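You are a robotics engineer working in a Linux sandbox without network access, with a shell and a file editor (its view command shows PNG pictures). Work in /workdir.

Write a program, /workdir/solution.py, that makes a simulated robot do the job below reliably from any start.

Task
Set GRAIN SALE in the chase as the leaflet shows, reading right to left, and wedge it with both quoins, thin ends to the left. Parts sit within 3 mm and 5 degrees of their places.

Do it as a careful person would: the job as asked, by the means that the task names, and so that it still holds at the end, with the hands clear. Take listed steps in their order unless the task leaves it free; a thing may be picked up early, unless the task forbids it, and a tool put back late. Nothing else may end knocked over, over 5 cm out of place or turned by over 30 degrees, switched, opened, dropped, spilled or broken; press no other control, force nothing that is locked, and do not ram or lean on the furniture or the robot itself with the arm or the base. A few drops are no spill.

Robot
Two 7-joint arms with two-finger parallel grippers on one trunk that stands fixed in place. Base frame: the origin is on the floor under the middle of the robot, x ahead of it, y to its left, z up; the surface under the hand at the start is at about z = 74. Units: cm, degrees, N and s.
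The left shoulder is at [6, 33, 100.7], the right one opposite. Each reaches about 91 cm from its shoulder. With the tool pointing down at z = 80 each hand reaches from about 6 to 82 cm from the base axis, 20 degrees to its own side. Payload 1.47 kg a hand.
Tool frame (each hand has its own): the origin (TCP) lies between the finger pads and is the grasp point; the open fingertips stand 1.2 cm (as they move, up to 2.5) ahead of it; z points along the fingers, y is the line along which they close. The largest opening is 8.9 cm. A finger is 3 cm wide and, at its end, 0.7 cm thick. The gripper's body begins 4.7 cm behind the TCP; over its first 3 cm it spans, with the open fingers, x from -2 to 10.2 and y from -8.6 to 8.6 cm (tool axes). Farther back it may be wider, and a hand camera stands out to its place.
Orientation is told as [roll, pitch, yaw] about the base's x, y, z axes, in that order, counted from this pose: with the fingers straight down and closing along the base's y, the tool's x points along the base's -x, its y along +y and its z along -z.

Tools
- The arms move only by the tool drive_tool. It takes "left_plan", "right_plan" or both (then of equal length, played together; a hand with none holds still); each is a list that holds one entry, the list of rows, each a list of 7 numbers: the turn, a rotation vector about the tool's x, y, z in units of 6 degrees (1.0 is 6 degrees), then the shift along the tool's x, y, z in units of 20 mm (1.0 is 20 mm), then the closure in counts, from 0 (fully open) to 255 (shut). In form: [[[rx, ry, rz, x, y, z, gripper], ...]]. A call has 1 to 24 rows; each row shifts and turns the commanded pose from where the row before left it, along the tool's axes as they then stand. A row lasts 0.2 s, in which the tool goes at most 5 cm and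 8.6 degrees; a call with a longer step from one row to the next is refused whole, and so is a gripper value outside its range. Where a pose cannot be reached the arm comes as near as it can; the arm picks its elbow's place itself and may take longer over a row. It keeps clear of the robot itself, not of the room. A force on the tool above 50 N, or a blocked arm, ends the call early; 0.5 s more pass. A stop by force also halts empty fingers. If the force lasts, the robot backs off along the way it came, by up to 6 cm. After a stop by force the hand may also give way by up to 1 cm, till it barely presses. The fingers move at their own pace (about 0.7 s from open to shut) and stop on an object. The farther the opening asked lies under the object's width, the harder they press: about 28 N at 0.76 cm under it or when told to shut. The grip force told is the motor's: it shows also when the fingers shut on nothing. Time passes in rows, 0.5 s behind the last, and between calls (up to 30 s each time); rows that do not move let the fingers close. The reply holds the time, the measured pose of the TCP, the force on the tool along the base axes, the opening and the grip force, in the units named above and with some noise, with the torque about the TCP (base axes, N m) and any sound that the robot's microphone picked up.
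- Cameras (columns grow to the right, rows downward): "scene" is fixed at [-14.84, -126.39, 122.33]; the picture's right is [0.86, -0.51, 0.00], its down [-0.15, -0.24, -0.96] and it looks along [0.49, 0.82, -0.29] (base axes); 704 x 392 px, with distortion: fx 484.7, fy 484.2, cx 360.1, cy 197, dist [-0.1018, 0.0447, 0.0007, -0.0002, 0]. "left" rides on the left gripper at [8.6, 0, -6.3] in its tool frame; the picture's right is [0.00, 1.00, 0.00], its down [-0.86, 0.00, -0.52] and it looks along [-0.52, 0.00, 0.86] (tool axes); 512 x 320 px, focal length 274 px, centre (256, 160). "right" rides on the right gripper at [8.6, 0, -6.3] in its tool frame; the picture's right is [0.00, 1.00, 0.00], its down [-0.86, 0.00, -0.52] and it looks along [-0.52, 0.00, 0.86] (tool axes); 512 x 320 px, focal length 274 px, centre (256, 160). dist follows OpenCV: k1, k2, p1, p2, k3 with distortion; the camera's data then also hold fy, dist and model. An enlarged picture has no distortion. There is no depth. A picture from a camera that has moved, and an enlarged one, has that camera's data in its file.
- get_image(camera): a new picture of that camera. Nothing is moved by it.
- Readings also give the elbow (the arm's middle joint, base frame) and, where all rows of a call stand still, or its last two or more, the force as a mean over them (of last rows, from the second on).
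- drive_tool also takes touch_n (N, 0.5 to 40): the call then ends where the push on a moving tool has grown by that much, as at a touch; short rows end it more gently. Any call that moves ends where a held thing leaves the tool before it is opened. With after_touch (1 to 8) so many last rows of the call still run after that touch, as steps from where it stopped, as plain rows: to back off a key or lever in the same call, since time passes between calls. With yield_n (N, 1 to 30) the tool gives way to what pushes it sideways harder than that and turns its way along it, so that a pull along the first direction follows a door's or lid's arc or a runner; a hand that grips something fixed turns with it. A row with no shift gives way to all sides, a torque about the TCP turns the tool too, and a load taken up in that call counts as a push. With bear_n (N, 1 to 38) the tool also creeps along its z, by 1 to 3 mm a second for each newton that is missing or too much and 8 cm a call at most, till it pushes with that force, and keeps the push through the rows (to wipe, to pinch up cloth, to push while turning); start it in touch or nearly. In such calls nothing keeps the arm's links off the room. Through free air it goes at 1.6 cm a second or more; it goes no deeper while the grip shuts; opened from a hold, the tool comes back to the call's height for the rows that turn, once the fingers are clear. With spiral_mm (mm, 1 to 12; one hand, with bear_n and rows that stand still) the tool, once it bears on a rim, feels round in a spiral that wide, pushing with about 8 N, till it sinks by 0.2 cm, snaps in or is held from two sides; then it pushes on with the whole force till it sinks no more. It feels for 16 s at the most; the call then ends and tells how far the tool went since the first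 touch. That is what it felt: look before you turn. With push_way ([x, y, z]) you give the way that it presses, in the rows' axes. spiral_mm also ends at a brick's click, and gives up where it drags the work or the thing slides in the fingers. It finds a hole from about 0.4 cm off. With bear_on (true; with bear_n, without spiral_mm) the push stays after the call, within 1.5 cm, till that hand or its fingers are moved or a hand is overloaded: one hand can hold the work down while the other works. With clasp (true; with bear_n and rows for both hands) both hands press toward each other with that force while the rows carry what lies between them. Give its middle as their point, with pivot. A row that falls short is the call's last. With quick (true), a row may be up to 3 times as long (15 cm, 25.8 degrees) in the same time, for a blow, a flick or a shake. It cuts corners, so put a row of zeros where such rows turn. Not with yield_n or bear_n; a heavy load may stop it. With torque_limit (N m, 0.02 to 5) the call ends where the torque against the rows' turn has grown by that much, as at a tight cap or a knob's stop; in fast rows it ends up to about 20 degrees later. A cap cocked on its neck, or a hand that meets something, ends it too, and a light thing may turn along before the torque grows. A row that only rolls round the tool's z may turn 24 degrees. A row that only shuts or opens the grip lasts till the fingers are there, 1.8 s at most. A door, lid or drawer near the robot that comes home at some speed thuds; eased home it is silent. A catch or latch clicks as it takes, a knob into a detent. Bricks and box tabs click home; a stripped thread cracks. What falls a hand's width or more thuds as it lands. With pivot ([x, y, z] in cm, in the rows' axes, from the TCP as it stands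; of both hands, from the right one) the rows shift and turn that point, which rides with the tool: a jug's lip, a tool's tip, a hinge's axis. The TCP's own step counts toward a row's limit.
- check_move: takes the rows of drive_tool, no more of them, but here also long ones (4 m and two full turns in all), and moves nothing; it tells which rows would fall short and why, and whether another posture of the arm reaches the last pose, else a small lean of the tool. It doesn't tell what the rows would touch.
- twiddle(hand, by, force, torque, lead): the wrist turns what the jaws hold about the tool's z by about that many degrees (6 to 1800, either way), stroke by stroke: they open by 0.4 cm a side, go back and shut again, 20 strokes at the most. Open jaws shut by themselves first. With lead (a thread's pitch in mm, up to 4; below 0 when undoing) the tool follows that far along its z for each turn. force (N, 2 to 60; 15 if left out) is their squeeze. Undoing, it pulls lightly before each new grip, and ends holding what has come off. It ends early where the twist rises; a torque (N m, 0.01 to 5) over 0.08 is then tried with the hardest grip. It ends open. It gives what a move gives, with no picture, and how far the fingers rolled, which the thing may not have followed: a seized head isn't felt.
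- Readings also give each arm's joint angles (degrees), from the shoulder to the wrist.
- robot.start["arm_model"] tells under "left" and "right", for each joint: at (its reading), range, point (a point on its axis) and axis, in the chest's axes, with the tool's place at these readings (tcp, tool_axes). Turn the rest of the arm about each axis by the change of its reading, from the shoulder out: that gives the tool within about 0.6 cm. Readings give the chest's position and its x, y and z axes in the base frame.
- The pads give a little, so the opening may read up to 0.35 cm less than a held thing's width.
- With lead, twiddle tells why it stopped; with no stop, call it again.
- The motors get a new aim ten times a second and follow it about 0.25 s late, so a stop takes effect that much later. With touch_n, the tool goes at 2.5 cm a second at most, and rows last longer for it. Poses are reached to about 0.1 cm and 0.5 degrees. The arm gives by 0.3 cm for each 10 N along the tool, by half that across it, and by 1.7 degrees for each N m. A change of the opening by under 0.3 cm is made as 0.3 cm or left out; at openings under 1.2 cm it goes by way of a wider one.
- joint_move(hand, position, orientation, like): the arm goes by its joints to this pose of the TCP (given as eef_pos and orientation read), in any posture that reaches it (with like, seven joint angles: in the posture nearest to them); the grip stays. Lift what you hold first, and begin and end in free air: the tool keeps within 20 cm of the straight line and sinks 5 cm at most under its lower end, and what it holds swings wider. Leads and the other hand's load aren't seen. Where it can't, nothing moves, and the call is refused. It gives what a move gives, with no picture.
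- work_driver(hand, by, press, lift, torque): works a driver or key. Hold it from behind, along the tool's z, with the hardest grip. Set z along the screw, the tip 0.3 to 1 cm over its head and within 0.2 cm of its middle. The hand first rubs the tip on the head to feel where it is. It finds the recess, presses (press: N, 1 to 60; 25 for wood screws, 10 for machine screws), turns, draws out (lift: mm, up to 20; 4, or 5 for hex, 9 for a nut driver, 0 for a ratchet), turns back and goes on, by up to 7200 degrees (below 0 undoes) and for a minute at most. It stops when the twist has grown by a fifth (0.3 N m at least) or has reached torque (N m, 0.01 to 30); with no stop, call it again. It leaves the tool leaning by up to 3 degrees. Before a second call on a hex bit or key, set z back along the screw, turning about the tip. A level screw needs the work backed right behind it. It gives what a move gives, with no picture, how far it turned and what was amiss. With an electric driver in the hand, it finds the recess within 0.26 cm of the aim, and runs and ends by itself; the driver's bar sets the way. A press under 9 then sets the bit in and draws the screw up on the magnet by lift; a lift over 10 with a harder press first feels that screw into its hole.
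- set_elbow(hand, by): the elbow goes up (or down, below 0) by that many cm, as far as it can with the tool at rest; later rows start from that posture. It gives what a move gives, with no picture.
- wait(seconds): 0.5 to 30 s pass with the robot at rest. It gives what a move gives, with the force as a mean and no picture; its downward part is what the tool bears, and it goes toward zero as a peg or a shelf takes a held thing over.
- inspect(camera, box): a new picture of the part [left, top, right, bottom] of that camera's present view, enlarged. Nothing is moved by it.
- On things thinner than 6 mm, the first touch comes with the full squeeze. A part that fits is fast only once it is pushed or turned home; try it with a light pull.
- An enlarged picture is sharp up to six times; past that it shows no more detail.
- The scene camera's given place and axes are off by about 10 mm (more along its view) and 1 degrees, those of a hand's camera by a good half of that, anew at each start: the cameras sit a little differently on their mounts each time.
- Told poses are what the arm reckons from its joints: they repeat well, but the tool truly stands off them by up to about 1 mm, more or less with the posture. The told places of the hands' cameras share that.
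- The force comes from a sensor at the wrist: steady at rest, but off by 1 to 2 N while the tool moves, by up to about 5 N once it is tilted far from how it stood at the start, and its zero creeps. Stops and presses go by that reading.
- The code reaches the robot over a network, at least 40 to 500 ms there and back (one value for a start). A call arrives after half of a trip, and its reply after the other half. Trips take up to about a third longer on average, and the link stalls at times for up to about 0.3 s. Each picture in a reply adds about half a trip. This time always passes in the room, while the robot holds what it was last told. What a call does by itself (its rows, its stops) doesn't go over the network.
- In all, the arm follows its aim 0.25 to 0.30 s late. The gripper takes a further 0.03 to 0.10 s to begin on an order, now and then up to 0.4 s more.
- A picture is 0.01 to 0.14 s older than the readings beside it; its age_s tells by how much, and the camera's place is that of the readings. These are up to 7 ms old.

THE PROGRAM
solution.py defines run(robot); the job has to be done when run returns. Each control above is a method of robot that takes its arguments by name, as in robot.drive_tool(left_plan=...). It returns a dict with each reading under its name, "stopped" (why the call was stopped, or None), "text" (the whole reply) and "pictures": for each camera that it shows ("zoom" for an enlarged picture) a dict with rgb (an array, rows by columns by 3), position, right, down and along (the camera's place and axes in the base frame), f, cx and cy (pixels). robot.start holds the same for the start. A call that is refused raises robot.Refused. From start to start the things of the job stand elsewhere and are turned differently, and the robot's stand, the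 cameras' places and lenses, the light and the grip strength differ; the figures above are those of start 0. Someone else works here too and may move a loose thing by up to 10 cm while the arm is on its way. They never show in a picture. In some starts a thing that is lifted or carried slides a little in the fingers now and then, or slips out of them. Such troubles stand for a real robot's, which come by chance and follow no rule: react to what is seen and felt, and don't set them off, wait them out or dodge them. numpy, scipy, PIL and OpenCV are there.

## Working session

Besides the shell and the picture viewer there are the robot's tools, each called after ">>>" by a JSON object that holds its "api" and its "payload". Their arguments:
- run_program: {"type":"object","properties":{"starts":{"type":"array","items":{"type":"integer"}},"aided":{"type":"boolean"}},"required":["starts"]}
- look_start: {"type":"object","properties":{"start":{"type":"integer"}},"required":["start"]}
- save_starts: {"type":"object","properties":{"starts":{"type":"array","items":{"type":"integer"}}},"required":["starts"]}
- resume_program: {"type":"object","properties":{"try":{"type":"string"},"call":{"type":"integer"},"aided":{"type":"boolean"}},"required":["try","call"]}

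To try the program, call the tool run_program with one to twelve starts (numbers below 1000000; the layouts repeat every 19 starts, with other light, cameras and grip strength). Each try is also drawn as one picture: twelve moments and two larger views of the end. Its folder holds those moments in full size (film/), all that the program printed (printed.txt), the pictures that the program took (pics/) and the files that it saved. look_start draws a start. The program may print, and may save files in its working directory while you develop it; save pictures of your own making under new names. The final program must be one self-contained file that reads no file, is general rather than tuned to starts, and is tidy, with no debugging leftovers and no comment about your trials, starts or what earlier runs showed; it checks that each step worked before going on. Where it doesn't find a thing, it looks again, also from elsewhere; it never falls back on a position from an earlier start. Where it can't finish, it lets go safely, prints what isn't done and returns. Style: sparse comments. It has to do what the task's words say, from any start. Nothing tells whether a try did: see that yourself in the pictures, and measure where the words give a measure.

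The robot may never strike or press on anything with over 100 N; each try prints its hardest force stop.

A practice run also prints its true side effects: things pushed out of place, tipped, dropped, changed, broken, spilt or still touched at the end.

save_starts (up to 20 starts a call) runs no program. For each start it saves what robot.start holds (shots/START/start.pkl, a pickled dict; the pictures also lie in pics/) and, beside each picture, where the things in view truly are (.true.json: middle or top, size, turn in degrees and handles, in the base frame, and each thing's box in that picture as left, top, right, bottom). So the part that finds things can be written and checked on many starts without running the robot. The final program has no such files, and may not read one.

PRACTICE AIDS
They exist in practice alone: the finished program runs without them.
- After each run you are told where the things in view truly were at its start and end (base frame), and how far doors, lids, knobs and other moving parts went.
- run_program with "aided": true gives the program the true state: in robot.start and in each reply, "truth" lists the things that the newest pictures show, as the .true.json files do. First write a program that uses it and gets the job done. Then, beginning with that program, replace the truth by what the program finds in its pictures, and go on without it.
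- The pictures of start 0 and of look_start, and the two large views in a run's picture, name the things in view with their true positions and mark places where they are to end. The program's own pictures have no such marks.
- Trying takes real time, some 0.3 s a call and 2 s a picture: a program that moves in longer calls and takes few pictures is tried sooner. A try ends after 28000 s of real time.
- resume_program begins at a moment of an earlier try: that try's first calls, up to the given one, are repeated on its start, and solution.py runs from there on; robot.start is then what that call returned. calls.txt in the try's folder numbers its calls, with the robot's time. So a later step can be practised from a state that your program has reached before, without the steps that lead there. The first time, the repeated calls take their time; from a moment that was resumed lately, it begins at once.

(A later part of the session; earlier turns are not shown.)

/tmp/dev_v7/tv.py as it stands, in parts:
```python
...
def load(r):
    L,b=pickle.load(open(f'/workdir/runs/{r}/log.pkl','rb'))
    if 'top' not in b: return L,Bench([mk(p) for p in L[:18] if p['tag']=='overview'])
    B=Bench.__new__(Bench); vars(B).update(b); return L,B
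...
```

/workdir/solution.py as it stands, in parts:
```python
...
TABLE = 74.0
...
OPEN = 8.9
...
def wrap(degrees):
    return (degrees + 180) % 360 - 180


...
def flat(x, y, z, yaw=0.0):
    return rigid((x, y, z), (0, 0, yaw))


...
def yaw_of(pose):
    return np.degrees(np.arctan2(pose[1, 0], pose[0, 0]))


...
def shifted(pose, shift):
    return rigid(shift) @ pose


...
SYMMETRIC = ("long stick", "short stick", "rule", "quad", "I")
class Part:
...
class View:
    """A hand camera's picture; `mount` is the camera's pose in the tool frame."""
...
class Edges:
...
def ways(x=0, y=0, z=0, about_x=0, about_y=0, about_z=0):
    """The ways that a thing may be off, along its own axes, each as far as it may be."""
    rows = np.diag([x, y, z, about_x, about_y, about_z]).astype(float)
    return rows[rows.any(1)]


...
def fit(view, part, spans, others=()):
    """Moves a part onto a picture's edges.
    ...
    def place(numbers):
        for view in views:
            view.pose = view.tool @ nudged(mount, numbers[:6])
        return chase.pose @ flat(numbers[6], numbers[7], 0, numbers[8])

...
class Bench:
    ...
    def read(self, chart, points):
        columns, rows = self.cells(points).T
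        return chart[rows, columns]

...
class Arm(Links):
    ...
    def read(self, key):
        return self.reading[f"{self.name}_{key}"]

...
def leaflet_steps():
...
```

>>> {"api": "run_program", "payload": {"starts": [300,301,302,303,304,305,306,307,308,309]}}

```text
start 300: the program ran to its end; ended at 1093 s after 686 calls; force stops 0; side effects: none; picture: runs/031_start300/film.png
truly, at the start (base frame, cm): steel chase middle [65.3, 11.1, 75.0], turned 78.0 degrees; long furniture stick middle [75.6, -28.6, 74.8], turned 177.0 degrees; short furniture stick middle [51.9, 63.0, 74.8], turned -71.0 degrees; brass rule middle [73.6, -11.1, 75.2], turned -113.0 degrees; wooden g letter middle [50.5, 45.7, 75.2], turned 174.0 degrees; wooden r letter middle [76.6, 61.4, 75.2], turned -164.0 degrees; wooden a letter middle [74.0, 42.6, 75.2], turned 79.0 degrees; wooden i letter middle [62.6, 41.8, 75.2], turned -103.0 degrees; wooden n letter middle [70.0, 34.7, 75.2], turned -101.0 degrees; blank quad middle [47.5, 11.8, 74.8], turned 4.0 degrees; wooden s letter middle [77.5, 53.9, 75.2], turned 138.0 degrees; wooden a letter middle [59.3, 51.5, 75.2], turned 122.0 degrees; wooden l letter middle [61.7, 28.3, 75.2], turned 5.0 degrees; wooden e letter middle [45.2, 23.0, 75.2], turned -11.0 degrees; blank quad middle [49.8, -19.5, 74.8], turned -86.0 degrees; tapered foot stick middle [51.7, -10.6, 74.8], turned 156.0 degrees
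truly, at the end (base frame, cm): steel chase middle [65.3, 11.1, 75.0], turned 78.0 degrees; long furniture stick middle [58.1, 12.7, 75.5], turned -102.0 degrees; short furniture stick middle [62.5, 3.6, 75.5], turned -102.0 degrees; brass rule middle [64.4, 12.2, 75.9], turned -102.0 degrees; wooden g letter middle [62.8, 18.7, 75.9], turned 78.0 degrees; wooden r letter middle [62.1, 15.5, 75.9], turned 78.0 degrees; wooden a letter middle [67.4, 12.7, 75.9], turned 78.0 degrees; wooden i letter middle [60.8, 9.6, 75.9], turned -102.0 degrees; wooden n letter middle [60.3, 7.0, 75.9], turned 78.0 degrees; blank quad middle [68.7, 18.3, 75.5], turned 78.0 degrees; wooden s letter middle [68.1, 15.9, 75.9], turned 78.0 degrees; wooden a letter middle [61.4, 12.2, 75.9], turned 78.0 degrees; wooden l letter middle [66.8, 9.6, 75.9], turned 78.0 degrees; wooden e letter middle [66.2, 7.0, 75.9], turned 78.0 degrees; blank quad middle [65.7, 4.7, 75.5], turned -102.0 degrees; tapered foot stick middle [70.6, 9.9, 75.5], turned 78.0 degrees
All parts are in their places.

start 301: the program ran to its end; ended at 1018 s after 582 calls; force stops 0; side effects: none; picture: runs/031_start301/film.png
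truly, at the start (base frame, cm): steel chase middle [50.9, -5.8, 75.0], turned -97.0 degrees; long furniture stick middle [70.1, -40.3, 74.8], turned 70.0 degrees; short furniture stick middle [59.6, 38.3, 74.8], turned 142.0 degrees; brass rule middle [28.8, -31.6, 75.2], turned 99.0 degrees; wooden g letter middle [45.1, 37.2, 75.2], turned 130.0 degrees; wooden r letter middle [31.1, 28.3, 75.2], turned 86.0 degrees; wooden a letter middle [46.9, 20.8, 75.2], turned 58.0 degrees; wooden i letter middle [26.7, -2.7, 75.2], turned 171.0 degrees; wooden n letter middle [50.2, 12.6, 75.2], turned -62.0 degrees; blank quad middle [36.6, -6.9, 74.8], turned 178.0 degrees; wooden s letter middle [55.5, 20.9, 75.2], turned -97.0 degrees; wooden a letter middle [30.4, 18.2, 75.2], turned 145.0 degrees; wooden l letter middle [56.8, 27.6, 75.2], turned -170.0 degrees; wooden e letter middle [31.3, 6.3, 75.2], turned -23.0 degrees; blank quad middle [31.6, -14.6, 74.8], turned -85.0 degrees; tapered foot stick middle [50.1, -29.6, 74.8], turned -177.0 degrees
truly, at the end (base frame, cm): steel chase middle [50.9, -5.8, 75.0], turned -97.0 degrees; long furniture stick middle [58.2, -6.7, 75.5], turned 83.0 degrees; short furniture stick middle [53.0, 1.9, 75.5], turned 83.0 degrees; brass rule middle [51.9, -6.7, 75.9], turned 83.0 degrees; wooden g letter middle [54.0, -13.1, 75.9], turned -97.0 degrees; wooden r letter middle [54.4, -9.8, 75.9], turned -97.0 degrees; wooden a letter middle [48.9, -7.4, 75.9], turned -97.0 degrees; wooden i letter middle [55.2, -3.9, 75.9], turned -97.0 degrees; wooden n letter middle [55.5, -1.2, 75.9], turned -97.0 degrees; blank quad middle [48.1, -13.2, 75.5], turned -97.0 degrees; wooden s letter middle [48.4, -10.7, 75.9], turned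 -97.0 degrees; wooden a letter middle [54.8, -6.4, 75.9], turned -97.0 degrees; wooden l letter middle [49.3, -4.4, 75.9], turned -97.0 degrees; wooden e letter middle [49.6, -1.7, 75.9], turned -97.0 degrees; blank quad middle [49.9, 0.6, 75.5], turned -97.0 degrees; tapered foot stick middle [45.4, -5.0, 75.5], turned -97.0 degrees
All parts are in their places.

start 302: the program ran to its end; ended at 1205 s after 686 calls; force stops 0; side effects: none; picture: runs/031_start302/film.png
truly, at the start (base frame, cm): steel chase middle [52.7, 1.0, 75.0], turned -10.0 degrees; long furniture stick middle [81.7, -27.4, 74.8], turned 59.0 degrees; short furniture stick middle [83.4, 37.9, 74.8], turned -129.0 degrees; brass rule middle [51.0, -23.5, 75.2], turned -5.0 degrees; wooden g letter middle [70.1, 31.6, 75.2], turned 171.0 degrees; wooden r letter middle [65.9, 44.0, 75.2], turned -170.0 degrees; wooden a letter middle [53.5, 33.9, 75.2], turned 71.0 degrees; wooden i letter middle [46.2, 33.7, 75.2], turned 6.0 degrees; wooden n letter middle [69.7, -4.8, 75.2], turned 75.0 degrees; blank quad middle [73.1, -16.8, 74.8], turned -87.0 degrees; wooden s letter middle [77.8, 56.2, 75.2], turned 82.0 degrees; wooden a letter middle [49.7, 25.9, 75.2], turned 18.0 degrees; wooden l letter middle [67.1, 24.1, 75.2], turned -121.0 degrees; wooden e letter middle [55.8, 43.6, 75.2], turned 18.0 degrees; blank quad middle [64.8, -43.1, 74.8], turned 106.0 degrees; tapered foot stick middle [48.7, -37.0, 74.8], turned 104.0 degrees
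truly, at the end (base frame, cm): steel chase middle [52.7, 1.0, 75.0], turned -10.0 degrees; long furniture stick middle [54.0, 8.2, 75.5], turned 170.0 degrees; short furniture stick middle [45.1, 3.5, 75.5], turned 170.0 degrees; brass rule middle [53.7, 1.9, 75.9], turned -10.0 degrees; wooden g letter middle [60.2, 3.6, 75.9], turned -10.0 degrees; wooden r letter middle [57.0, 4.2, 75.9], turned -10.0 degrees; wooden a letter middle [54.3, -1.2, 75.9], turned -10.0 degrees; wooden i letter middle [51.1, 5.3, 75.9], turned -10.0 degrees; wooden n letter middle [48.4, 5.8, 75.9], turned -10.0 degrees; blank quad middle [60.1, -2.2, 75.5], turned -10.0 degrees; wooden s letter middle [57.5, -1.8, 75.9], turned -10.0 degrees; wooden a letter middle [53.6, 4.8, 75.9], turned -10.0 degrees; wooden l letter middle [51.2, -0.6, 75.9], turned -10.0 degrees; wooden e letter middle [48.6, -0.1, 75.9], turned -10.0 degrees; blank quad middle [46.3, 0.3, 75.5], turned 170.0 degrees; tapered foot stick middle [51.7, -4.5, 75.5], turned -10.0 degrees
All parts are in their places.

start 303: the program ran to its end; ended at 1160 s after 612 calls; force stops 0; side effects: none; picture: runs/031_start303/film.png
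truly, at the start (base frame, cm): steel chase middle [57.9, 3.8, 75.0], turned -116.0 degrees; long furniture stick middle [57.1, -21.4, 74.8], turned -91.0 degrees; short furniture stick middle [84.2, 50.4, 74.8], turned 125.0 degrees; brass rule middle [68.3, -23.8, 75.2], turned 32.0 degrees; wooden g letter middle [49.8, 48.3, 75.2], turned 6.0 degrees; wooden r letter middle [72.7, 31.0, 75.2], turned -52.0 degrees; wooden a letter middle [48.3, 32.9, 75.2], turned -137.0 degrees; wooden i letter middle [62.9, 22.0, 75.2], turned 23.0 degrees; wooden n letter middle [85.9, 29.6, 75.2], turned -6.0 degrees; blank quad middle [65.2, -38.0, 74.8], turned -14.0 degrees; wooden s letter middle [70.5, 41.5, 75.2], turned -166.0 degrees; wooden a letter middle [56.3, 30.2, 75.2], turned 21.0 degrees; wooden l letter middle [61.1, 40.3, 75.2], turned -9.0 degrees; wooden e letter middle [74.9, 22.6, 75.2], turned -148.0 degrees; blank quad middle [73.6, -14.0, 74.8], turned 17.0 degrees; tapered foot stick middle [52.4, -24.3, 74.8], turned -86.0 degrees
truly, at the end (base frame, cm): steel chase middle [57.9, 3.8, 75.0], turned -116.0 degrees; long furniture stick middle [64.5, 0.5, 75.5], turned -116.0 degrees; short furniture stick middle [62.4, 10.4, 75.5], turned 64.0 degrees; brass rule middle [58.5, 2.5, 75.9], turned 64.0 degrees; wooden g letter middle [58.4, -4.2, 75.9], turned -116.0 degrees; wooden r letter middle [59.9, -1.2, 75.9], turned -116.0 degrees; wooden a letter middle [61.4, 1.9, 75.9], turned -116.0 degrees; wooden i letter middle [62.5, 4.2, 75.9], turned 64.0 degrees; wooden n letter middle [63.7, 6.6, 75.9], turned -116.0 degrees; blank quad middle [59.0, 10.1, 75.5], turned 64.0 degrees; wooden s letter middle [53.9, -0.2, 75.9], turned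 -116.0 degrees; wooden a letter middle [55.4, 2.8, 75.9], turned -116.0 degrees; wooden l letter middle [56.8, 5.6, 75.9], turned -116.0 degrees; wooden e letter middle [58.0, 8.0, 75.9], turned -116.0 degrees; blank quad middle [52.8, -2.3, 75.5], turned 64.0 degrees; tapered foot stick middle [53.0, 6.3, 75.5], turned -116.0 degrees
All parts are in their places.

start 304: the program ran to its end; ended at 1139 s after 693 calls; force stops 0; side effects: none; picture: runs/031_start304/film.png
truly, at the start (base frame, cm): steel chase middle [48.9, -8.6, 75.0], turned -87.0 degrees; long furniture stick middle [57.0, -31.5, 74.8], turned -77.0 degrees; short furniture stick middle [61.2, 12.7, 74.8], turned -175.0 degrees; brass rule middle [44.3, -38.2, 75.2], turned 169.0 degrees; wooden g letter middle [43.0, 9.5, 75.2], turned -87.0 degrees; wooden r letter middle [36.2, 20.2, 75.2], turned 102.0 degrees; wooden a letter middle [64.9, 25.2, 75.2], turned -138.0 degrees; wooden i letter middle [48.7, 25.6, 75.2], turned 112.0 degrees; wooden n letter middle [52.2, 7.1, 75.2], turned -90.0 degrees; blank quad middle [39.9, -46.9, 74.8], turned 21.0 degrees; wooden s letter middle [33.3, -9.7, 75.2], turned -131.0 degrees; wooden a letter middle [59.9, 33.6, 75.2], turned 155.0 degrees; wooden l letter middle [31.3, 4.8, 75.2], turned 1.0 degrees; wooden e letter middle [40.4, 32.2, 75.2], turned -155.0 degrees; blank quad middle [72.5, -34.1, 74.8], turned -95.0 degrees; tapered foot stick middle [42.2, -25.1, 74.8], turned -167.0 degrees
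truly, at the end (base frame, cm): steel chase middle [48.9, -8.6, 75.0], turned -87.0 degrees; long furniture stick middle [56.2, -8.2, 75.5], turned -87.0 degrees; short furniture stick middle [49.5, -0.7, 75.5], turned 93.0 degrees; brass rule middle [50.0, -9.4, 75.9], turned -87.0 degrees; wooden g letter middle [53.3, -15.3, 75.9], turned -87.0 degrees; wooden r letter middle [53.1, -12.0, 75.9], turned -87.0 degrees; wooden a letter middle [52.9, -8.6, 75.9], turned -87.0 degrees; wooden i letter middle [52.7, -6.0, 75.9], turned 93.0 degrees; wooden n letter middle [52.5, -3.3, 75.9], turned -87.0 degrees; blank quad middle [46.7, -2.6, 75.5], turned 93.0 degrees; wooden s letter middle [47.4, -14.0, 75.9], turned -87.0 degrees; wooden a letter middle [47.2, -10.7, 75.9], turned -87.0 degrees; wooden l letter middle [47.0, -7.6, 75.9], turned -87.0 degrees; wooden e letter middle [46.8, -4.9, 75.9], turned -87.0 degrees; blank quad middle [47.5, -16.5, 75.5], turned -87.0 degrees; tapered foot stick middle [43.4, -8.9, 75.5], turned -87.0 degrees
All parts are in their places.

start 305: the program ran to its end; ended at 1329 s after 654 calls; force stops 0; side effects: none; picture: runs/031_start305/film.png
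truly, at the start (base frame, cm): steel chase middle [64.5, -3.6, 75.0], turned -101.0 degrees; long furniture stick middle [73.0, -43.6, 74.8], turned -24.0 degrees; short furniture stick middle [60.7, 18.5, 74.8], turned -19.0 degrees; brass rule middle [89.5, -32.6, 75.2], turned -163.0 degrees; wooden g letter middle [46.6, 0.1, 75.2], turned 109.0 degrees; wooden r letter middle [50.6, 41.9, 75.2], turned 132.0 degrees; wooden a letter middle [44.9, 9.9, 75.2], turned -90.0 degrees; wooden i letter middle [80.6, 32.6, 75.2], turned 117.0 degrees; wooden n letter middle [70.0, 19.5, 75.2], turned 52.0 degrees; blank quad middle [67.1, -52.3, 74.8], turned 155.0 degrees; wooden s letter middle [51.8, 18.8, 75.2], turned 56.0 degrees; wooden a letter middle [77.1, 45.0, 75.2], turned -142.0 degrees; wooden l letter middle [89.1, 25.6, 75.2], turned 128.0 degrees; wooden e letter middle [56.2, 32.9, 75.2], turned 108.0 degrees; blank quad middle [54.2, -29.4, 74.8], turned 6.0 degrees; tapered foot stick middle [46.6, -15.8, 74.8], turned 103.0 degrees
truly, at the end (base frame, cm): steel chase middle [64.5, -3.6, 75.0], turned -101.0 degrees; long furniture stick middle [71.7, -5.0, 75.5], turned -101.0 degrees; short furniture stick middle [67.2, 3.9, 75.5], turned -101.0 degrees; brass rule middle [65.4, -4.6, 75.9], turned -101.0 degrees; wooden g letter middle [67.0, -11.1, 75.9], turned -101.0 degrees; wooden r letter middle [67.7, -7.9, 75.9], turned -101.0 degrees; wooden a letter middle [68.4, -4.6, 75.9], turned -101.0 degrees; wooden i letter middle [68.9, -2.0, 75.9], turned 79.0 degrees; wooden n letter middle [69.4, 0.6, 75.9], turned -101.0 degrees; wooden s letter middle [61.7, -8.5, 75.9], turned -101.0 degrees; wooden a letter middle [62.3, -5.2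, 75.9], turned -101.0 degrees; wooden l letter middle [62.9, -2.2, 75.9], turned -101.0 degrees; wooden e letter middle [63.5, 0.5, 75.9], turned -101.0 degrees; blank quad middle [63.9, 2.8, 75.5], turned 79.0 degrees; green quoin middle [57.1, -5.8, 75.7], turned -101.0 degrees
All parts are in their places.

start 306: the program ran to its end; ended at 1127 s after 649 calls; force stops 0; side effects: none; picture: runs/031_start306/film.png
truly, at the start (base frame, cm): steel chase middle [45.2, 10.9, 75.0], turned -44.0 degrees; long furniture stick middle [65.0, -17.5, 74.8], turned -84.0 degrees; short furniture stick middle [62.9, 53.0, 74.8], turned -14.0 degrees; brass rule middle [60.6, -15.7, 75.2], turned 94.0 degrees; wooden g letter middle [66.9, 33.3, 75.2], turned -91.0 degrees; wooden r letter middle [46.6, 48.0, 75.2], turned -28.0 degrees; wooden a letter middle [50.5, 39.0, 75.2], turned -83.0 degrees; wooden i letter middle [64.1, 18.6, 75.2], turned 32.0 degrees; wooden n letter middle [74.7, 39.5, 75.2], turned 96.0 degrees; blank quad middle [43.4, -20.7, 74.8], turned -134.0 degrees; wooden s letter middle [42.0, 38.8, 75.2], turned 136.0 degrees; wooden a letter middle [52.7, 31.4, 75.2], turned -20.0 degrees; wooden l letter middle [34.3, 35.5, 75.2], turned -140.0 degrees; wooden e letter middle [64.1, 11.1, 75.2], turned -104.0 degrees; blank quad middle [56.4, -37.8, 74.8], turned 146.0 degrees; tapered foot stick middle [51.9, -13.9, 74.8], turned 71.0 degrees
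truly, at the end (base frame, cm): steel chase middle [45.2, 10.9, 75.0], turned -44.0 degrees; long furniture stick middle [50.3, 16.1, 75.5], turned -44.0 degrees; short furniture stick middle [40.3, 17.2, 75.5], turned -44.0 degrees; brass rule middle [46.5, 11.1, 75.9], turned 136.0 degrees; wooden g letter middle [52.9, 8.9, 75.9], turned -44.0 degrees; wooden r letter middle [50.5, 11.2, 75.9], turned -44.0 degrees; wooden a letter middle [45.3, 8.2, 75.9], turned -44.0 degrees; wooden i letter middle [46.2, 15.4, 75.9], turned 136.0 degrees; wooden n letter middle [44.3, 17.3, 75.9], turned -44.0 degrees; blank quad middle [39.5, 13.9, 75.5], turned -44.0 degrees; wooden s letter middle [47.7, 5.9, 75.9], turned -44.0 degrees; wooden a letter middle [48.1, 13.6, 75.9], turned -44.0 degrees; wooden l letter middle [43.1, 10.4, 75.9], turned -44.0 degrees; wooden e letter middle [41.1, 12.3, 75.9], turned -44.0 degrees; blank quad middle [49.4, 4.2, 75.5], turned 136.0 degrees; tapered foot stick middle [41.3, 6.9, 75.5], turned -44.0 degrees
All parts are in their places.

start 307: the program ran to its end; ended at 1178 s after 636 calls; force stops 0; side effects: none; picture: runs/031_start307/film.png
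truly, at the start (base frame, cm): steel chase middle [64.9, -5.2, 75.0], turned -98.0 degrees; long furniture stick middle [78.0, -38.6, 74.8], turned 165.0 degrees; short furniture stick middle [45.5, 17.7, 74.8], turned -132.0 degrees; brass rule middle [74.5, -45.2, 75.2], turned 7.0 degrees; wooden g letter middle [80.4, 28.2, 75.2], turned 7.0 degrees; wooden r letter middle [72.3, 21.1, 75.2], turned -91.0 degrees; wooden a letter middle [61.4, 14.3, 75.2], turned 158.0 degrees; wooden i letter middle [67.6, 41.3, 75.2], turned 29.0 degrees; wooden n letter middle [56.8, 32.1, 75.2], turned -84.0 degrees; blank quad middle [54.0, -23.9, 74.8], turned 23.0 degrees; wooden s letter middle [70.4, 12.3, 75.2], turned -27.0 degrees; wooden a letter middle [73.1, 34.7, 75.2], turned -93.0 degrees; wooden l letter middle [45.5, -5.1, 75.2], turned -141.0 degrees; wooden e letter middle [49.2, 4.3, 75.2], turned 76.0 degrees; blank quad middle [72.7, -30.8, 74.8], turned -36.0 degrees; tapered foot stick middle [47.8, -23.3, 74.8], turned 94.0 degrees
truly, at the end (base frame, cm): steel chase middle [64.9, -5.2, 75.0], turned -98.0 degrees; long furniture stick middle [72.2, -6.1, 75.5], turned 82.0 degrees; short furniture stick middle [67.1, 2.5, 75.5], turned -98.0 degrees; brass rule middle [65.9, -6.1, 75.9], turned 82.0 degrees; wooden g letter middle [67.9, -12.5, 75.9], turned -98.0 degrees; wooden r letter middle [68.4, -9.3, 75.9], turned -98.0 degrees; wooden a letter middle [68.8, -5.9, 75.9], turned -98.0 degrees; wooden i letter middle [69.2, -3.3, 75.9], turned -98.0 degrees; wooden n letter middle [69.6, -0.6, 75.9], turned -98.0 degrees; blank quad middle [63.9, 1.2, 75.5], turned 82.0 degrees; wooden s letter middle [62.4, -10.2, 75.9], turned -98.0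 degrees; wooden a letter middle [62.9, -6.9, 75.9], turned -98.0 degrees; wooden l letter middle [63.3, -3.8, 75.9], turned -98.0 degrees; wooden e letter middle [63.6, -1.1, 75.9], turned -98.0 degrees; blank quad middle [62.1, -12.6, 75.5], turned 82.0 degrees; tapered foot stick middle [59.5, -4.4, 75.5], turned -98.0 degrees
All parts are in their places.

start 308: the program ran to its end; ended at 1174 s after 662 calls; force stops 0; side effects: none; picture: runs/031_start308/film.png
truly, at the start (base frame, cm): steel chase middle [61.1, -0.5, 75.0], turned -172.0 degrees; long furniture stick middle [71.9, -38.4, 74.8], turned -57.0 degrees; short furniture stick middle [76.3, 38.6, 74.8], turned -149.0 degrees; brass rule middle [64.0, -22.1, 75.2], turned -93.0 degrees; wooden g letter middle [49.4, 18.2, 75.2], turned -83.0 degrees; wooden r letter middle [82.8, 25.5, 75.2], turned 146.0 degrees; wooden a letter middle [53.6, 35.4, 75.2], turned 125.0 degrees; wooden i letter middle [64.0, 18.5, 75.2], turned 90.0 degrees; wooden n letter middle [52.0, 27.6, 75.2], turned -166.0 degrees; blank quad middle [69.3, -15.7, 74.8], turned -98.0 degrees; wooden s letter middle [40.6, -4.0, 75.2], turned 38.0 degrees; wooden a letter middle [62.3, 43.2, 75.2], turned -1.0 degrees; wooden l letter middle [74.5, 29.3, 75.2], turned 131.0 degrees; wooden e letter middle [40.6, 7.1, 75.2], turned -87.0 degrees; blank quad middle [41.3, -11.8, 74.8], turned 150.0 degrees; tapered foot stick middle [51.2, -23.5, 74.8], turned 174.0 degrees
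truly, at the end (base frame, cm): steel chase middle [61.1, -0.5, 75.0], turned -172.0 degrees; long furniture stick middle [62.2, -7.7, 75.5], turned 8.0 degrees; short furniture stick middle [69.1, -0.5, 75.5], turned -172.0 degrees; brass rule middle [60.4, -1.7, 75.9], turned 8.0 degrees; wooden g letter middle [54.9, -5.4, 75.9], turned -172.0 degrees; wooden r letter middle [58.1, -4.9, 75.9], turned -172.0 degrees; wooden a letter middle [61.5, -4.4, 75.9], turned -172.0 degrees; wooden i letter middle [64.1, -4.1, 75.9], turned 8.0 degrees; wooden n letter middle [66.8, -3.7, 75.9], turned -172.0 degrees; blank quad middle [53.2, 0.2, 75.5], turned -172.0 degrees; wooden s letter middle [55.6, 0.6, 75.9], turned -172.0 degrees; wooden a letter middle [58.9, 1.0, 75.9], turned -172.0 degrees; wooden l letter middle [62.0, 1.5, 75.9], turned -172.0 degrees; wooden e letter middle [64.7, 1.9, 75.9], turned -172.0 degrees; blank quad middle [66.9, 2.2, 75.5], turned -172.0 degrees; tapered foot stick middle [60.3, 5.0, 75.5], turned -172.0 degrees
All parts are in their places.

start 309: the program ran to its end; ended at 1036 s after 605 calls; force stops 0; side effects: none; picture: runs/031_start309/film.png
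truly, at the start (base frame, cm): steel chase middle [58.7, 3.0, 75.0], turned -90.0 degrees; long furniture stick middle [56.0, -17.4, 74.8], turned -118.0 degrees; short furniture stick middle [76.1, 40.2, 74.8], turned -118.0 degrees; brass rule middle [65.9, -18.2, 75.2], turned -107.0 degrees; wooden g letter middle [53.3, 18.4, 75.2], turned -38.0 degrees; wooden r letter middle [65.2, 23.8, 75.2], turned 32.0 degrees; wooden a letter middle [41.7, 13.4, 75.2], turned 85.0 degrees; wooden i letter middle [54.3, 26.5, 75.2], turned -76.0 degrees; wooden n letter middle [46.1, 23.9, 75.2], turned 0.0 degrees; blank quad middle [39.7, -23.0, 74.8], turned 79.0 degrees; wooden s letter middle [42.8, -6.4, 75.2], turned 138.0 degrees; wooden a letter middle [70.4, 32.4, 75.2], turned 165.0 degrees; wooden l letter middle [49.7, 33.8, 75.2], turned 30.0 degrees; wooden e letter middle [62.1, 35.7, 75.2], turned -48.0 degrees; blank quad middle [67.9, -36.8, 74.8], turned 42.0 degrees; tapered foot stick middle [46.4, -21.1, 74.8], turned 89.0 degrees
truly, at the end (base frame, cm): steel chase middle [58.7, 3.0, 75.0], turned -90.0 degrees; long furniture stick middle [66.0, 3.1, 75.5], turned -90.0 degrees; short furniture stick middle [59.8, 10.9, 75.5], turned -90.0 degrees; brass rule middle [59.8, 2.2, 75.9], turned -90.0 degrees; wooden g letter middle [62.7, -3.8, 75.9], turned -90.0 degrees; wooden r letter middle [62.7, -0.5, 75.9], turned -90.0 degrees; wooden a letter middle [62.7, 2.9, 75.9], turned -90.0 degrees; wooden i letter middle [62.7, 5.5, 75.9], turned -90.0 degrees; wooden n letter middle [62.7, 8.2, 75.9], turned -90.0 degrees; blank quad middle [56.9, -4.6, 75.5], turned 90.0 degrees; wooden s letter middle [56.9, -2.2, 75.9], turned -90.0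 degrees; wooden a letter middle [56.9, 1.1, 75.9], turned -90.0 degrees; wooden l letter middle [56.9, 4.2, 75.9], turned -90.0 degrees; wooden e letter middle [56.9, 6.9, 75.9], turned -90.0 degrees; blank quad middle [56.9, 9.2, 75.5], turned 90.0 degrees; tapered foot stick middle [53.2, 3.1, 75.5], turned -90.0 degrees
All parts are in their places.
```

```bash
cd /workdir; ls runs/031_start305 runs/031_start305/film; ls runs/031_start305/pics | tail -6; cat runs/031_start305/printed.txt | cut -c1-300
cat > dev/ends.py <<'EOF'
import sys, glob, cv2, numpy as np
tiles = []
for d in sorted(glob.glob(f"/workdir/runs/{sys.argv[1]}_start*")):
    pics = sorted(glob.glob(d + "/pics/*.png"), key=lambda p: int(p.split("/")[-1].split("_")[0]))
    im = cv2.imread(pics[-1]); im = cv2.resize(im, (512, 320))
    cv2.putText(im, d.split("start")[-1], (4, 18), 0, 0.6, (0, 0, 255), 2); tiles.append(im)
while len(tiles) % 3: tiles.append(np.zeros_like(tiles[0]))
cv2.imwrite("/tmp/a.png", np.vstack([np.hstack(tiles[i:i + 3]) for i in range(0, len(tiles), 3)]))
EOF
python3 dev/ends.py 031
```

```text
runs/031_start305:
calls.txt
film
film.png
pics
printed.txt
solution.py

runs/031_start305/film:
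00_0s.png
01_37s.png
02_86s.png
03_133s.png
04_220s.png
05_308s.png
06_471s.png
07_654s.png
08_809s.png
09_949s.png
10_1171s.png
11_1329s.png
692_right.json
692_right.png
711_right.json
711_right.png
714_right.json
714_right.png
All parts are in their places.
```

View /tmp/a.png

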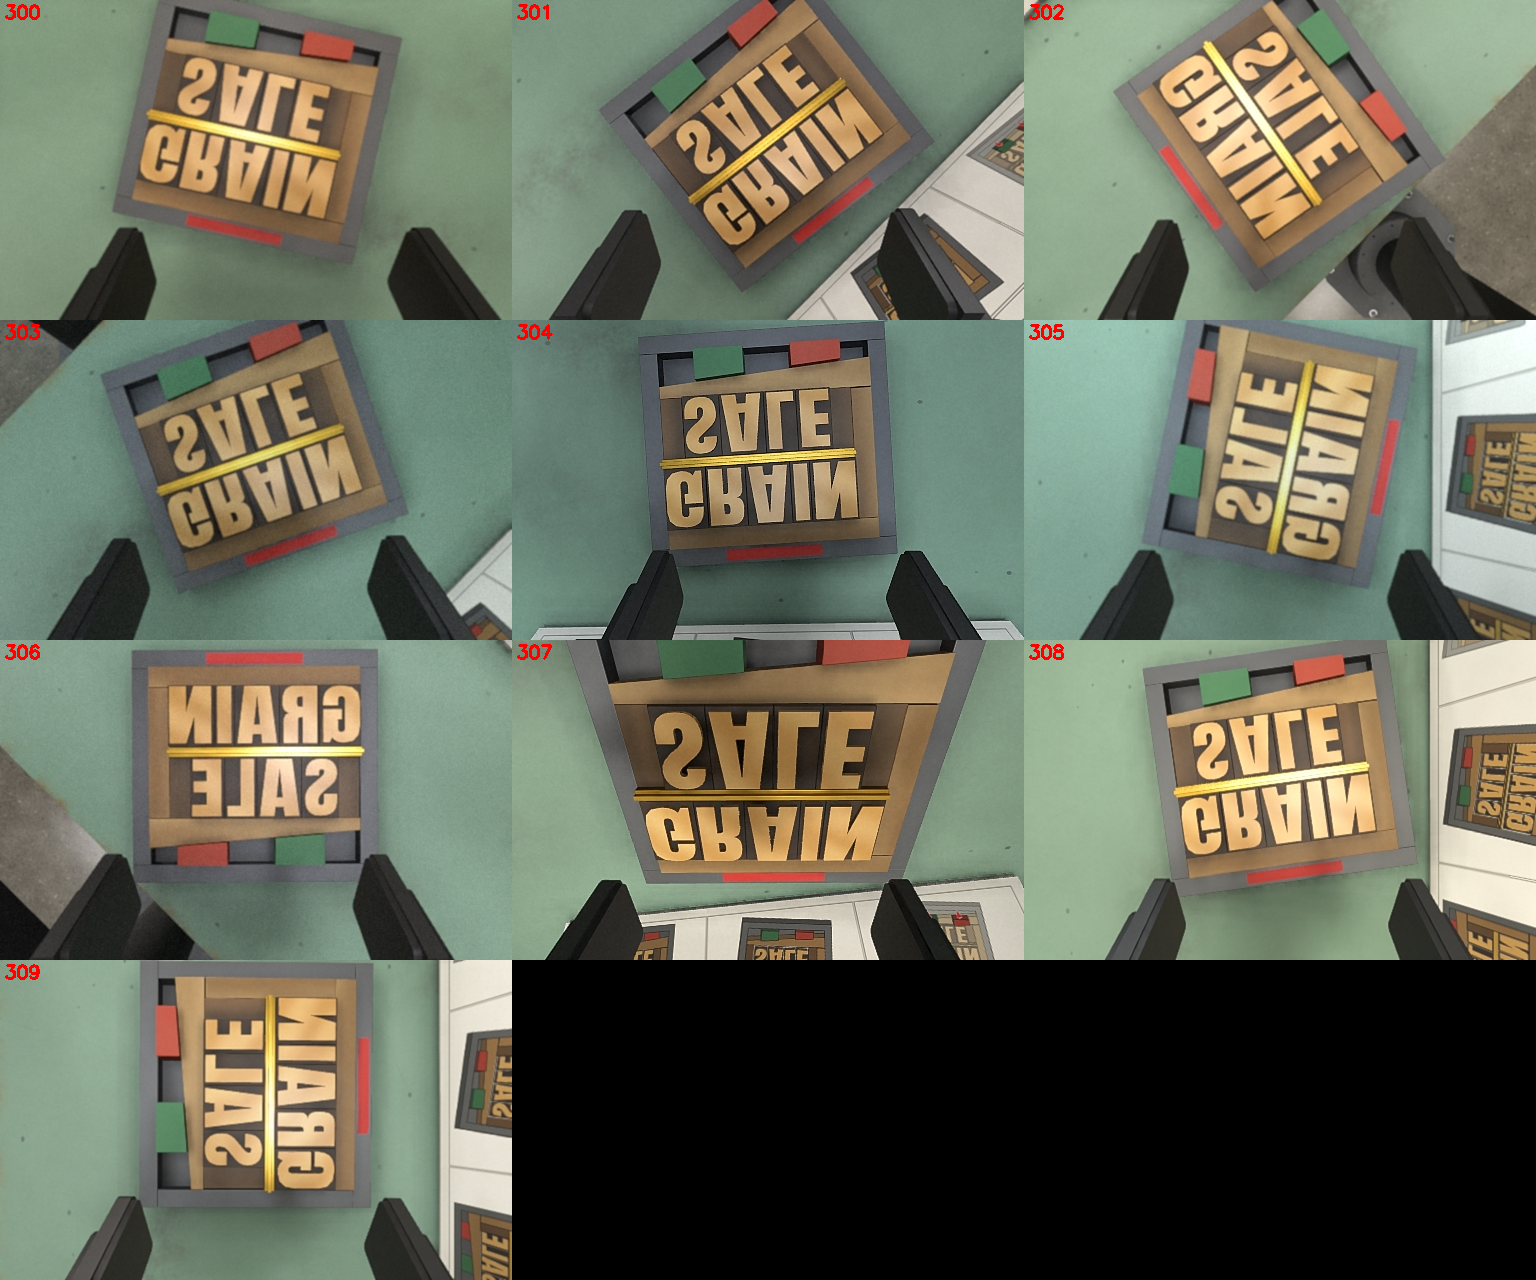

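View /workdir/runs/031_start305/film.png

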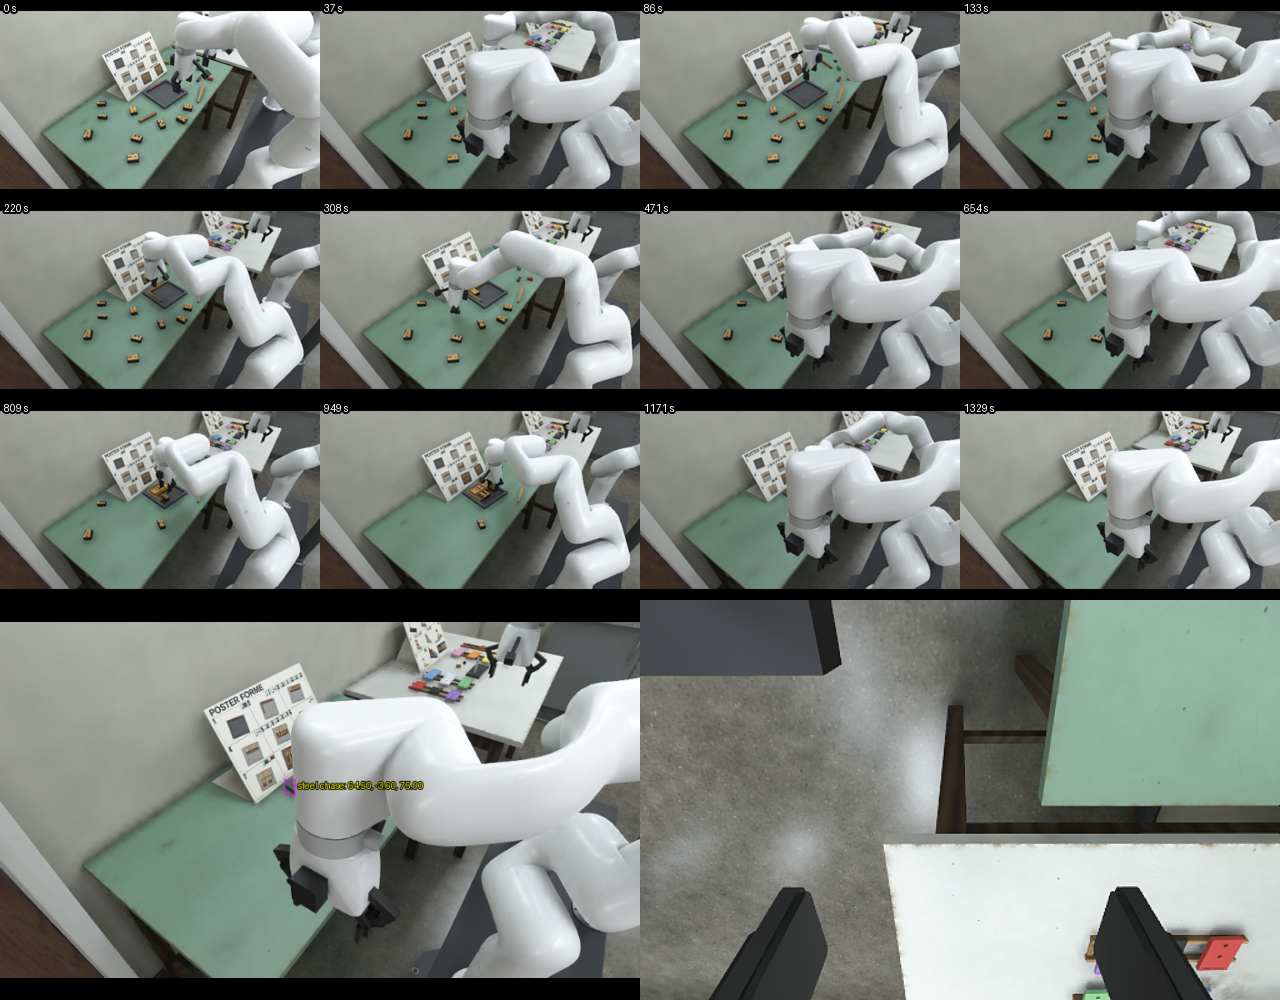

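```bash
cd /workdir; cat > dev/tol.py <<'EOF'
import sys, glob, json, cv2, numpy as np
sys.path.insert(0, "/workdir")
from solution import *
steps = leaflet_steps()
NAMES = dict(ls="long stick", ss="short stick", ru="rule", q="quad", fs="foot stick", gq="green quoin", rq="red quoin")
def truth(line):
    start, chase, *items = [w.split() for w in line.split(";")]
    cx, cy, cyaw = map(float, chase); C = flat(cx, cy, 0, cyaw); worst = (0, ""); turn = 0
    for n, x, y, yaw in items:
        name = NAMES.get(n, n); P = inv(C) @ flat(float(x), float(y), 0, float(yaw))
        d = min(norm(P[:2, 3] - s.place[:2, 3]) for s in steps if s.name == name)
        t = abs(wrap(yaw_of(P))); t = min(t, 180 - t) if name in SYMMETRIC else t
        worst = max(worst, (d, name)); turn = max(turn, t)
    return start[0], f"truth: {len(items)} parts, worst {worst[0]*10:.1f} mm ({worst[1]}), {turn:.0f} deg", C
def picture(run, start, C):
    pics = sorted(glob.glob(f"/workdir/runs/{run}_start{start}/pics/*.png"), key=lambda p: int(p.split("/")[-1].split("_")[0]))
    out = []
    for f in pics[::-1][:4]:
        j = json.load(open(f[:-3] + "json")); j = j.get("camera", j) if isinstance(j.get("camera"), dict) else j
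        cam = np.eye(4); cam[:3] = np.transpose([j[k] for k in ("right", "down", "along", "position")])
        cam[:3, :3] = Rotation.from_matrix(cam[:3, :3]).as_matrix()
        mount = np.eye(4); mount[:3] = np.transpose([(0, 1, 0), (-.857, 0, -.515), (-.515, 0, .857), (8.6, 0, -6.3)])
        v = View(dict(j, rgb=cv2.imread(f)[..., ::-1]), mount, cam @ inv(mount), OPEN, np.array([-.15, -.19, 5]))
        ch = Part("chase", shifted(C, (0, 0, TABLE)))
        parts = lambda: [Part(s.name, ch.pose @ s.place) for s in steps]
        ch.pose = fit(v, ch, ways(2, 2, 1.2, about_z=3), parts())[0]
        for _ in range(2): ch.pose, found, _ = fit(v, ch, ways(.2, .2, .2, 1, 1, .5), parts())
        ps = parts(); out = []
        for i in (9, 14, 15, 16, 17)[:]:
            if i >= len(ps): continue
            pose, share, count = fit(v, ps[i], ways(.5, .5, about_z=3), [ch] + ps[:i] + ps[i + 1:])
            o = inv(ps[i].pose) @ pose
            out.append((ps[i].name, norm(o[:2, 3]) * 10, yaw_of(o), share, count))
        if found > .45 and min(o[4] for o in out) > 25: break
    return " ".join(f"{n.split()[0]} {d:.1f}mm/{t:.1f}({s:.1f})" for n, d, t, s, c in out)
for line in open(sys.argv[2]).read().strip().split("\n"):
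    start, text, C = truth(line); print(start, text, "| pic:", picture(sys.argv[1], start, C))
EOF
cat > /tmp/t031.txt <<'EOF'
300;65.3 11.1 78;ls 58.1 12.7 -102;ss 62.5 3.6 -102;ru 64.4 12.2 -102;G 62.8 18.7 78;R 62.1 15.5 78;A 67.4 12.7 78;I 60.8 9.6 -102;N 60.3 7.0 78;q 68.7 18.3 78;S 68.1 15.9 78;A 61.4 12.2 78;L 66.8 9.6 78;E 66.2 7.0 78;q 65.7 4.7 -102;fs 70.6 9.9 78
301;50.9 -5.8 -97;ls 58.2 -6.7 83;ss 53.0 1.9 83;ru 51.9 -6.7 83;G 54.0 -13.1 -97;R 54.4 -9.8 -97;A 48.9 -7.4 -97;I 55.2 -3.9 -97;N 55.5 -1.2 -97;q 48.1 -13.2 -97;S 48.4 -10.7 -97;A 54.8 -6.4 -97;L 49.3 -4.4 -97;E 49.6 -1.7 -97;q 49.9 0.6 -97;fs 45.4 -5.0 -97
302;52.7 1.0 -10;ls 54.0 8.2 170;ss 45.1 3.5 170;ru 53.7 1.9 -10;G 60.2 3.6 -10;R 57.0 4.2 -10;A 54.3 -1.2 -10;I 51.1 5.3 -10;N 48.4 5.8 -10;q 60.1 -2.2 -10;S 57.5 -1.8 -10;A 53.6 4.8 -10;L 51.2 -0.6 -10;E 48.6 -0.1 -10;q 46.3 0.3 170;fs 51.7 -4.5 -10
303;57.9 3.8 -116;ls 64.5 0.5 -116;ss 62.4 10.4 64;ru 58.5 2.5 64;G 58.4 -4.2 -116;R 59.9 -1.2 -116;A 61.4 1.9 -116;I 62.5 4.2 64;N 63.7 6.6 -116;q 59.0 10.1 64;S 53.9 -0.2 -116;A 55.4 2.8 -116;L 56.8 5.6 -116;E 58.0 8.0 -116;q 52.8 -2.3 64;fs 53.0 6.3 -116
304;48.9 -8.6 -87;ls 56.2 -8.2 -87;ss 49.5 -0.7 93;ru 50.0 -9.4 -87;G 53.3 -15.3 -87;R 53.1 -12.0 -87;A 52.9 -8.6 -87;I 52.7 -6.0 93;N 52.5 -3.3 -87;q 46.7 -2.6 93;S 47.4 -14.0 -87;A 47.2 -10.7 -87;L 47.0 -7.6 -87;E 46.8 -4.9 -87;q 47.5 -16.5 -87;fs 43.4 -8.9 -87
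305;64.5 -3.6 -101;ls 71.7 -5.0 -101;ss 67.2 3.9 -101;ru 65.4 -4.6 -101;G 67.0 -11.1 -101;R 67.7 -7.9 -101;A 68.4 -4.6 -101;I 68.9 -2.0 79;N 69.4 0.6 -101;S 61.7 -8.5 -101;A 62.3 -5.2 -101;L 62.9 -2.2 -101;E 63.5 0.5 -101;q 63.9 2.8 79;gq 57.1 -5.8 -101
306;45.2 10.9 -44;ls 50.3 16.1 -44;ss 40.3 17.2 -44;ru 46.5 11.1 136;G 52.9 8.9 -44;R 50.5 11.2 -44;A 45.3 8.2 -44;I 46.2 15.4 136;N 44.3 17.3 -44;q 39.5 13.9 -44;S 47.7 5.9 -44;A 48.1 13.6 -44;L 43.1 10.4 -44;E 41.1 12.3 -44;q 49.4 4.2 136;fs 41.3 6.9 -44
307;64.9 -5.2 -98;ls 72.2 -6.1 82;ss 67.1 2.5 -98;ru 65.9 -6.1 82;G 67.9 -12.5 -98;R 68.4 -9.3 -98;A 68.8 -5.9 -98;I 69.2 -3.3 -98;N 69.6 -0.6 -98;q 63.9 1.2 82;S 62.4 -10.2 -98;A 62.9 -6.9 -98;L 63.3 -3.8 -98;E 63.6 -1.1 -98;q 62.1 -12.6 82;fs 59.5 -4.4 -98
308;61.1 -0.5 -172;ls 62.2 -7.7 8;ss 69.1 -0.5 -172;ru 60.4 -1.7 8;G 54.9 -5.4 -172;R 58.1 -4.9 -172;A 61.5 -4.4 -172;I 64.1 -4.1 8;N 66.8 -3.7 -172;q 53.2 0.2 -172;S 55.6 0.6 -172;A 58.9 1.0 -172;L 62.0 1.5 -172;E 64.7 1.9 -172;q 66.9 2.2 -172;fs 60.3 5.0 -172
309;58.7 3.0 -90;ls 66.0 3.1 -90;ss 59.8 10.9 -90;ru 59.8 2.2 -90;G 62.7 -3.8 -90;R 62.7 -0.5 -90;A 62.7 2.9 -90;I 62.7 5.5 -90;N 62.7 8.2 -90;q 56.9 -4.6 90;S 56.9 -2.2 -90;A 56.9 1.1 -90;L 56.9 4.2 -90;E 56.9 6.9 -90;q 56.9 9.2 90;fs 53.2 3.1 -90
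EOF
cat runs/031_start305/pics/714_right.json | head -c 500; echo; python3 -B dev/tol.py 031 /tmp/t031.txt
```

```text
{"position": [64.59, -6.57, 98.82], "right": [1.0, 0.0039, -0.0002], "down": [0.0039, -1.0, 0.0033], "along": [-0.0002, -0.0033, -1.0], "f": 274.0, "cx": 256.0, "cy": 160.0, "age_s": 0.068}
300 truth: 15 parts, worst 1.0 mm (foot stick), 0 deg | pic: E 0.4mm/0.2(0.8) foot 0.3mm/0.0(1.0) red 0.4mm/0.1(0.9) green 1.2mm/-0.1(0.9)
301 truth: 15 parts, worst 2.0 mm (S), 0 deg | pic: E 0.6mm/-0.1(0.9) foot 1.0mm/-0.0(0.9) red 1.1mm/0.1(0.9) green 1.0mm/-0.3(1.0)
302 truth: 15 parts, worst 1.8 mm (S), 0 deg | pic: E 0.8mm/0.1(0.9) foot 0.5mm/0.2(1.0) red 0.6mm/0.2(0.9) green 0.8mm/0.0(0.9)
303 truth: 15 parts, worst 1.2 mm (quad), 0 deg | pic: E 0.7mm/0.0(0.9) foot 0.6mm/-0.2(0.9) red 1.2mm/-0.5(0.9) green 1.0mm/-0.4(0.9)
304 truth: 15 parts, worst 1.4 mm (short stick), 0 deg | pic: E 0.5mm/-0.2(0.9) foot 0.4mm/0.0(0.9) red 1.3mm/0.1(0.9) green 1.2mm/0.1(0.9)
305 truth: 14 parts, worst 1.3 mm (G), 0 deg | pic: E 0.4mm/0.1(0.8) foot 0.5mm/0.1(0.9) red 1.0mm/-0.3(0.9) green 0.9mm/-0.1(0.9)
306 truth: 15 parts, worst 1.4 mm (quad), 0 deg | pic: E 0.7mm/0.1(0.9) foot 0.6mm/0.2(0.8) red 1.3mm/-0.2(0.9) green 1.9mm/1.3(0.7)
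307 truth: 15 parts, worst 1.4 mm (G), 0 deg | pic: E 0.6mm/-0.2(0.9) foot 0.6mm/-0.0(0.9) red 0.7mm/0.1(0.8) green 0.7mm/-0.1(0.8)
308 truth: 15 parts, worst 1.3 mm (G), 0 deg | pic: E 1.5mm/0.2(0.9) foot 0.4mm/-0.0(0.9) red 1.2mm/-0.1(0.9) green 2.0mm/3.4(0.7)
309 truth: 15 parts, worst 1.7 mm (quad), 0 deg | pic: E 0.6mm/0.3(0.9) foot 0.7mm/0.1(0.9) red 0.7mm/-0.1(0.9) green 1.2mm/-0.6(0.9)
```

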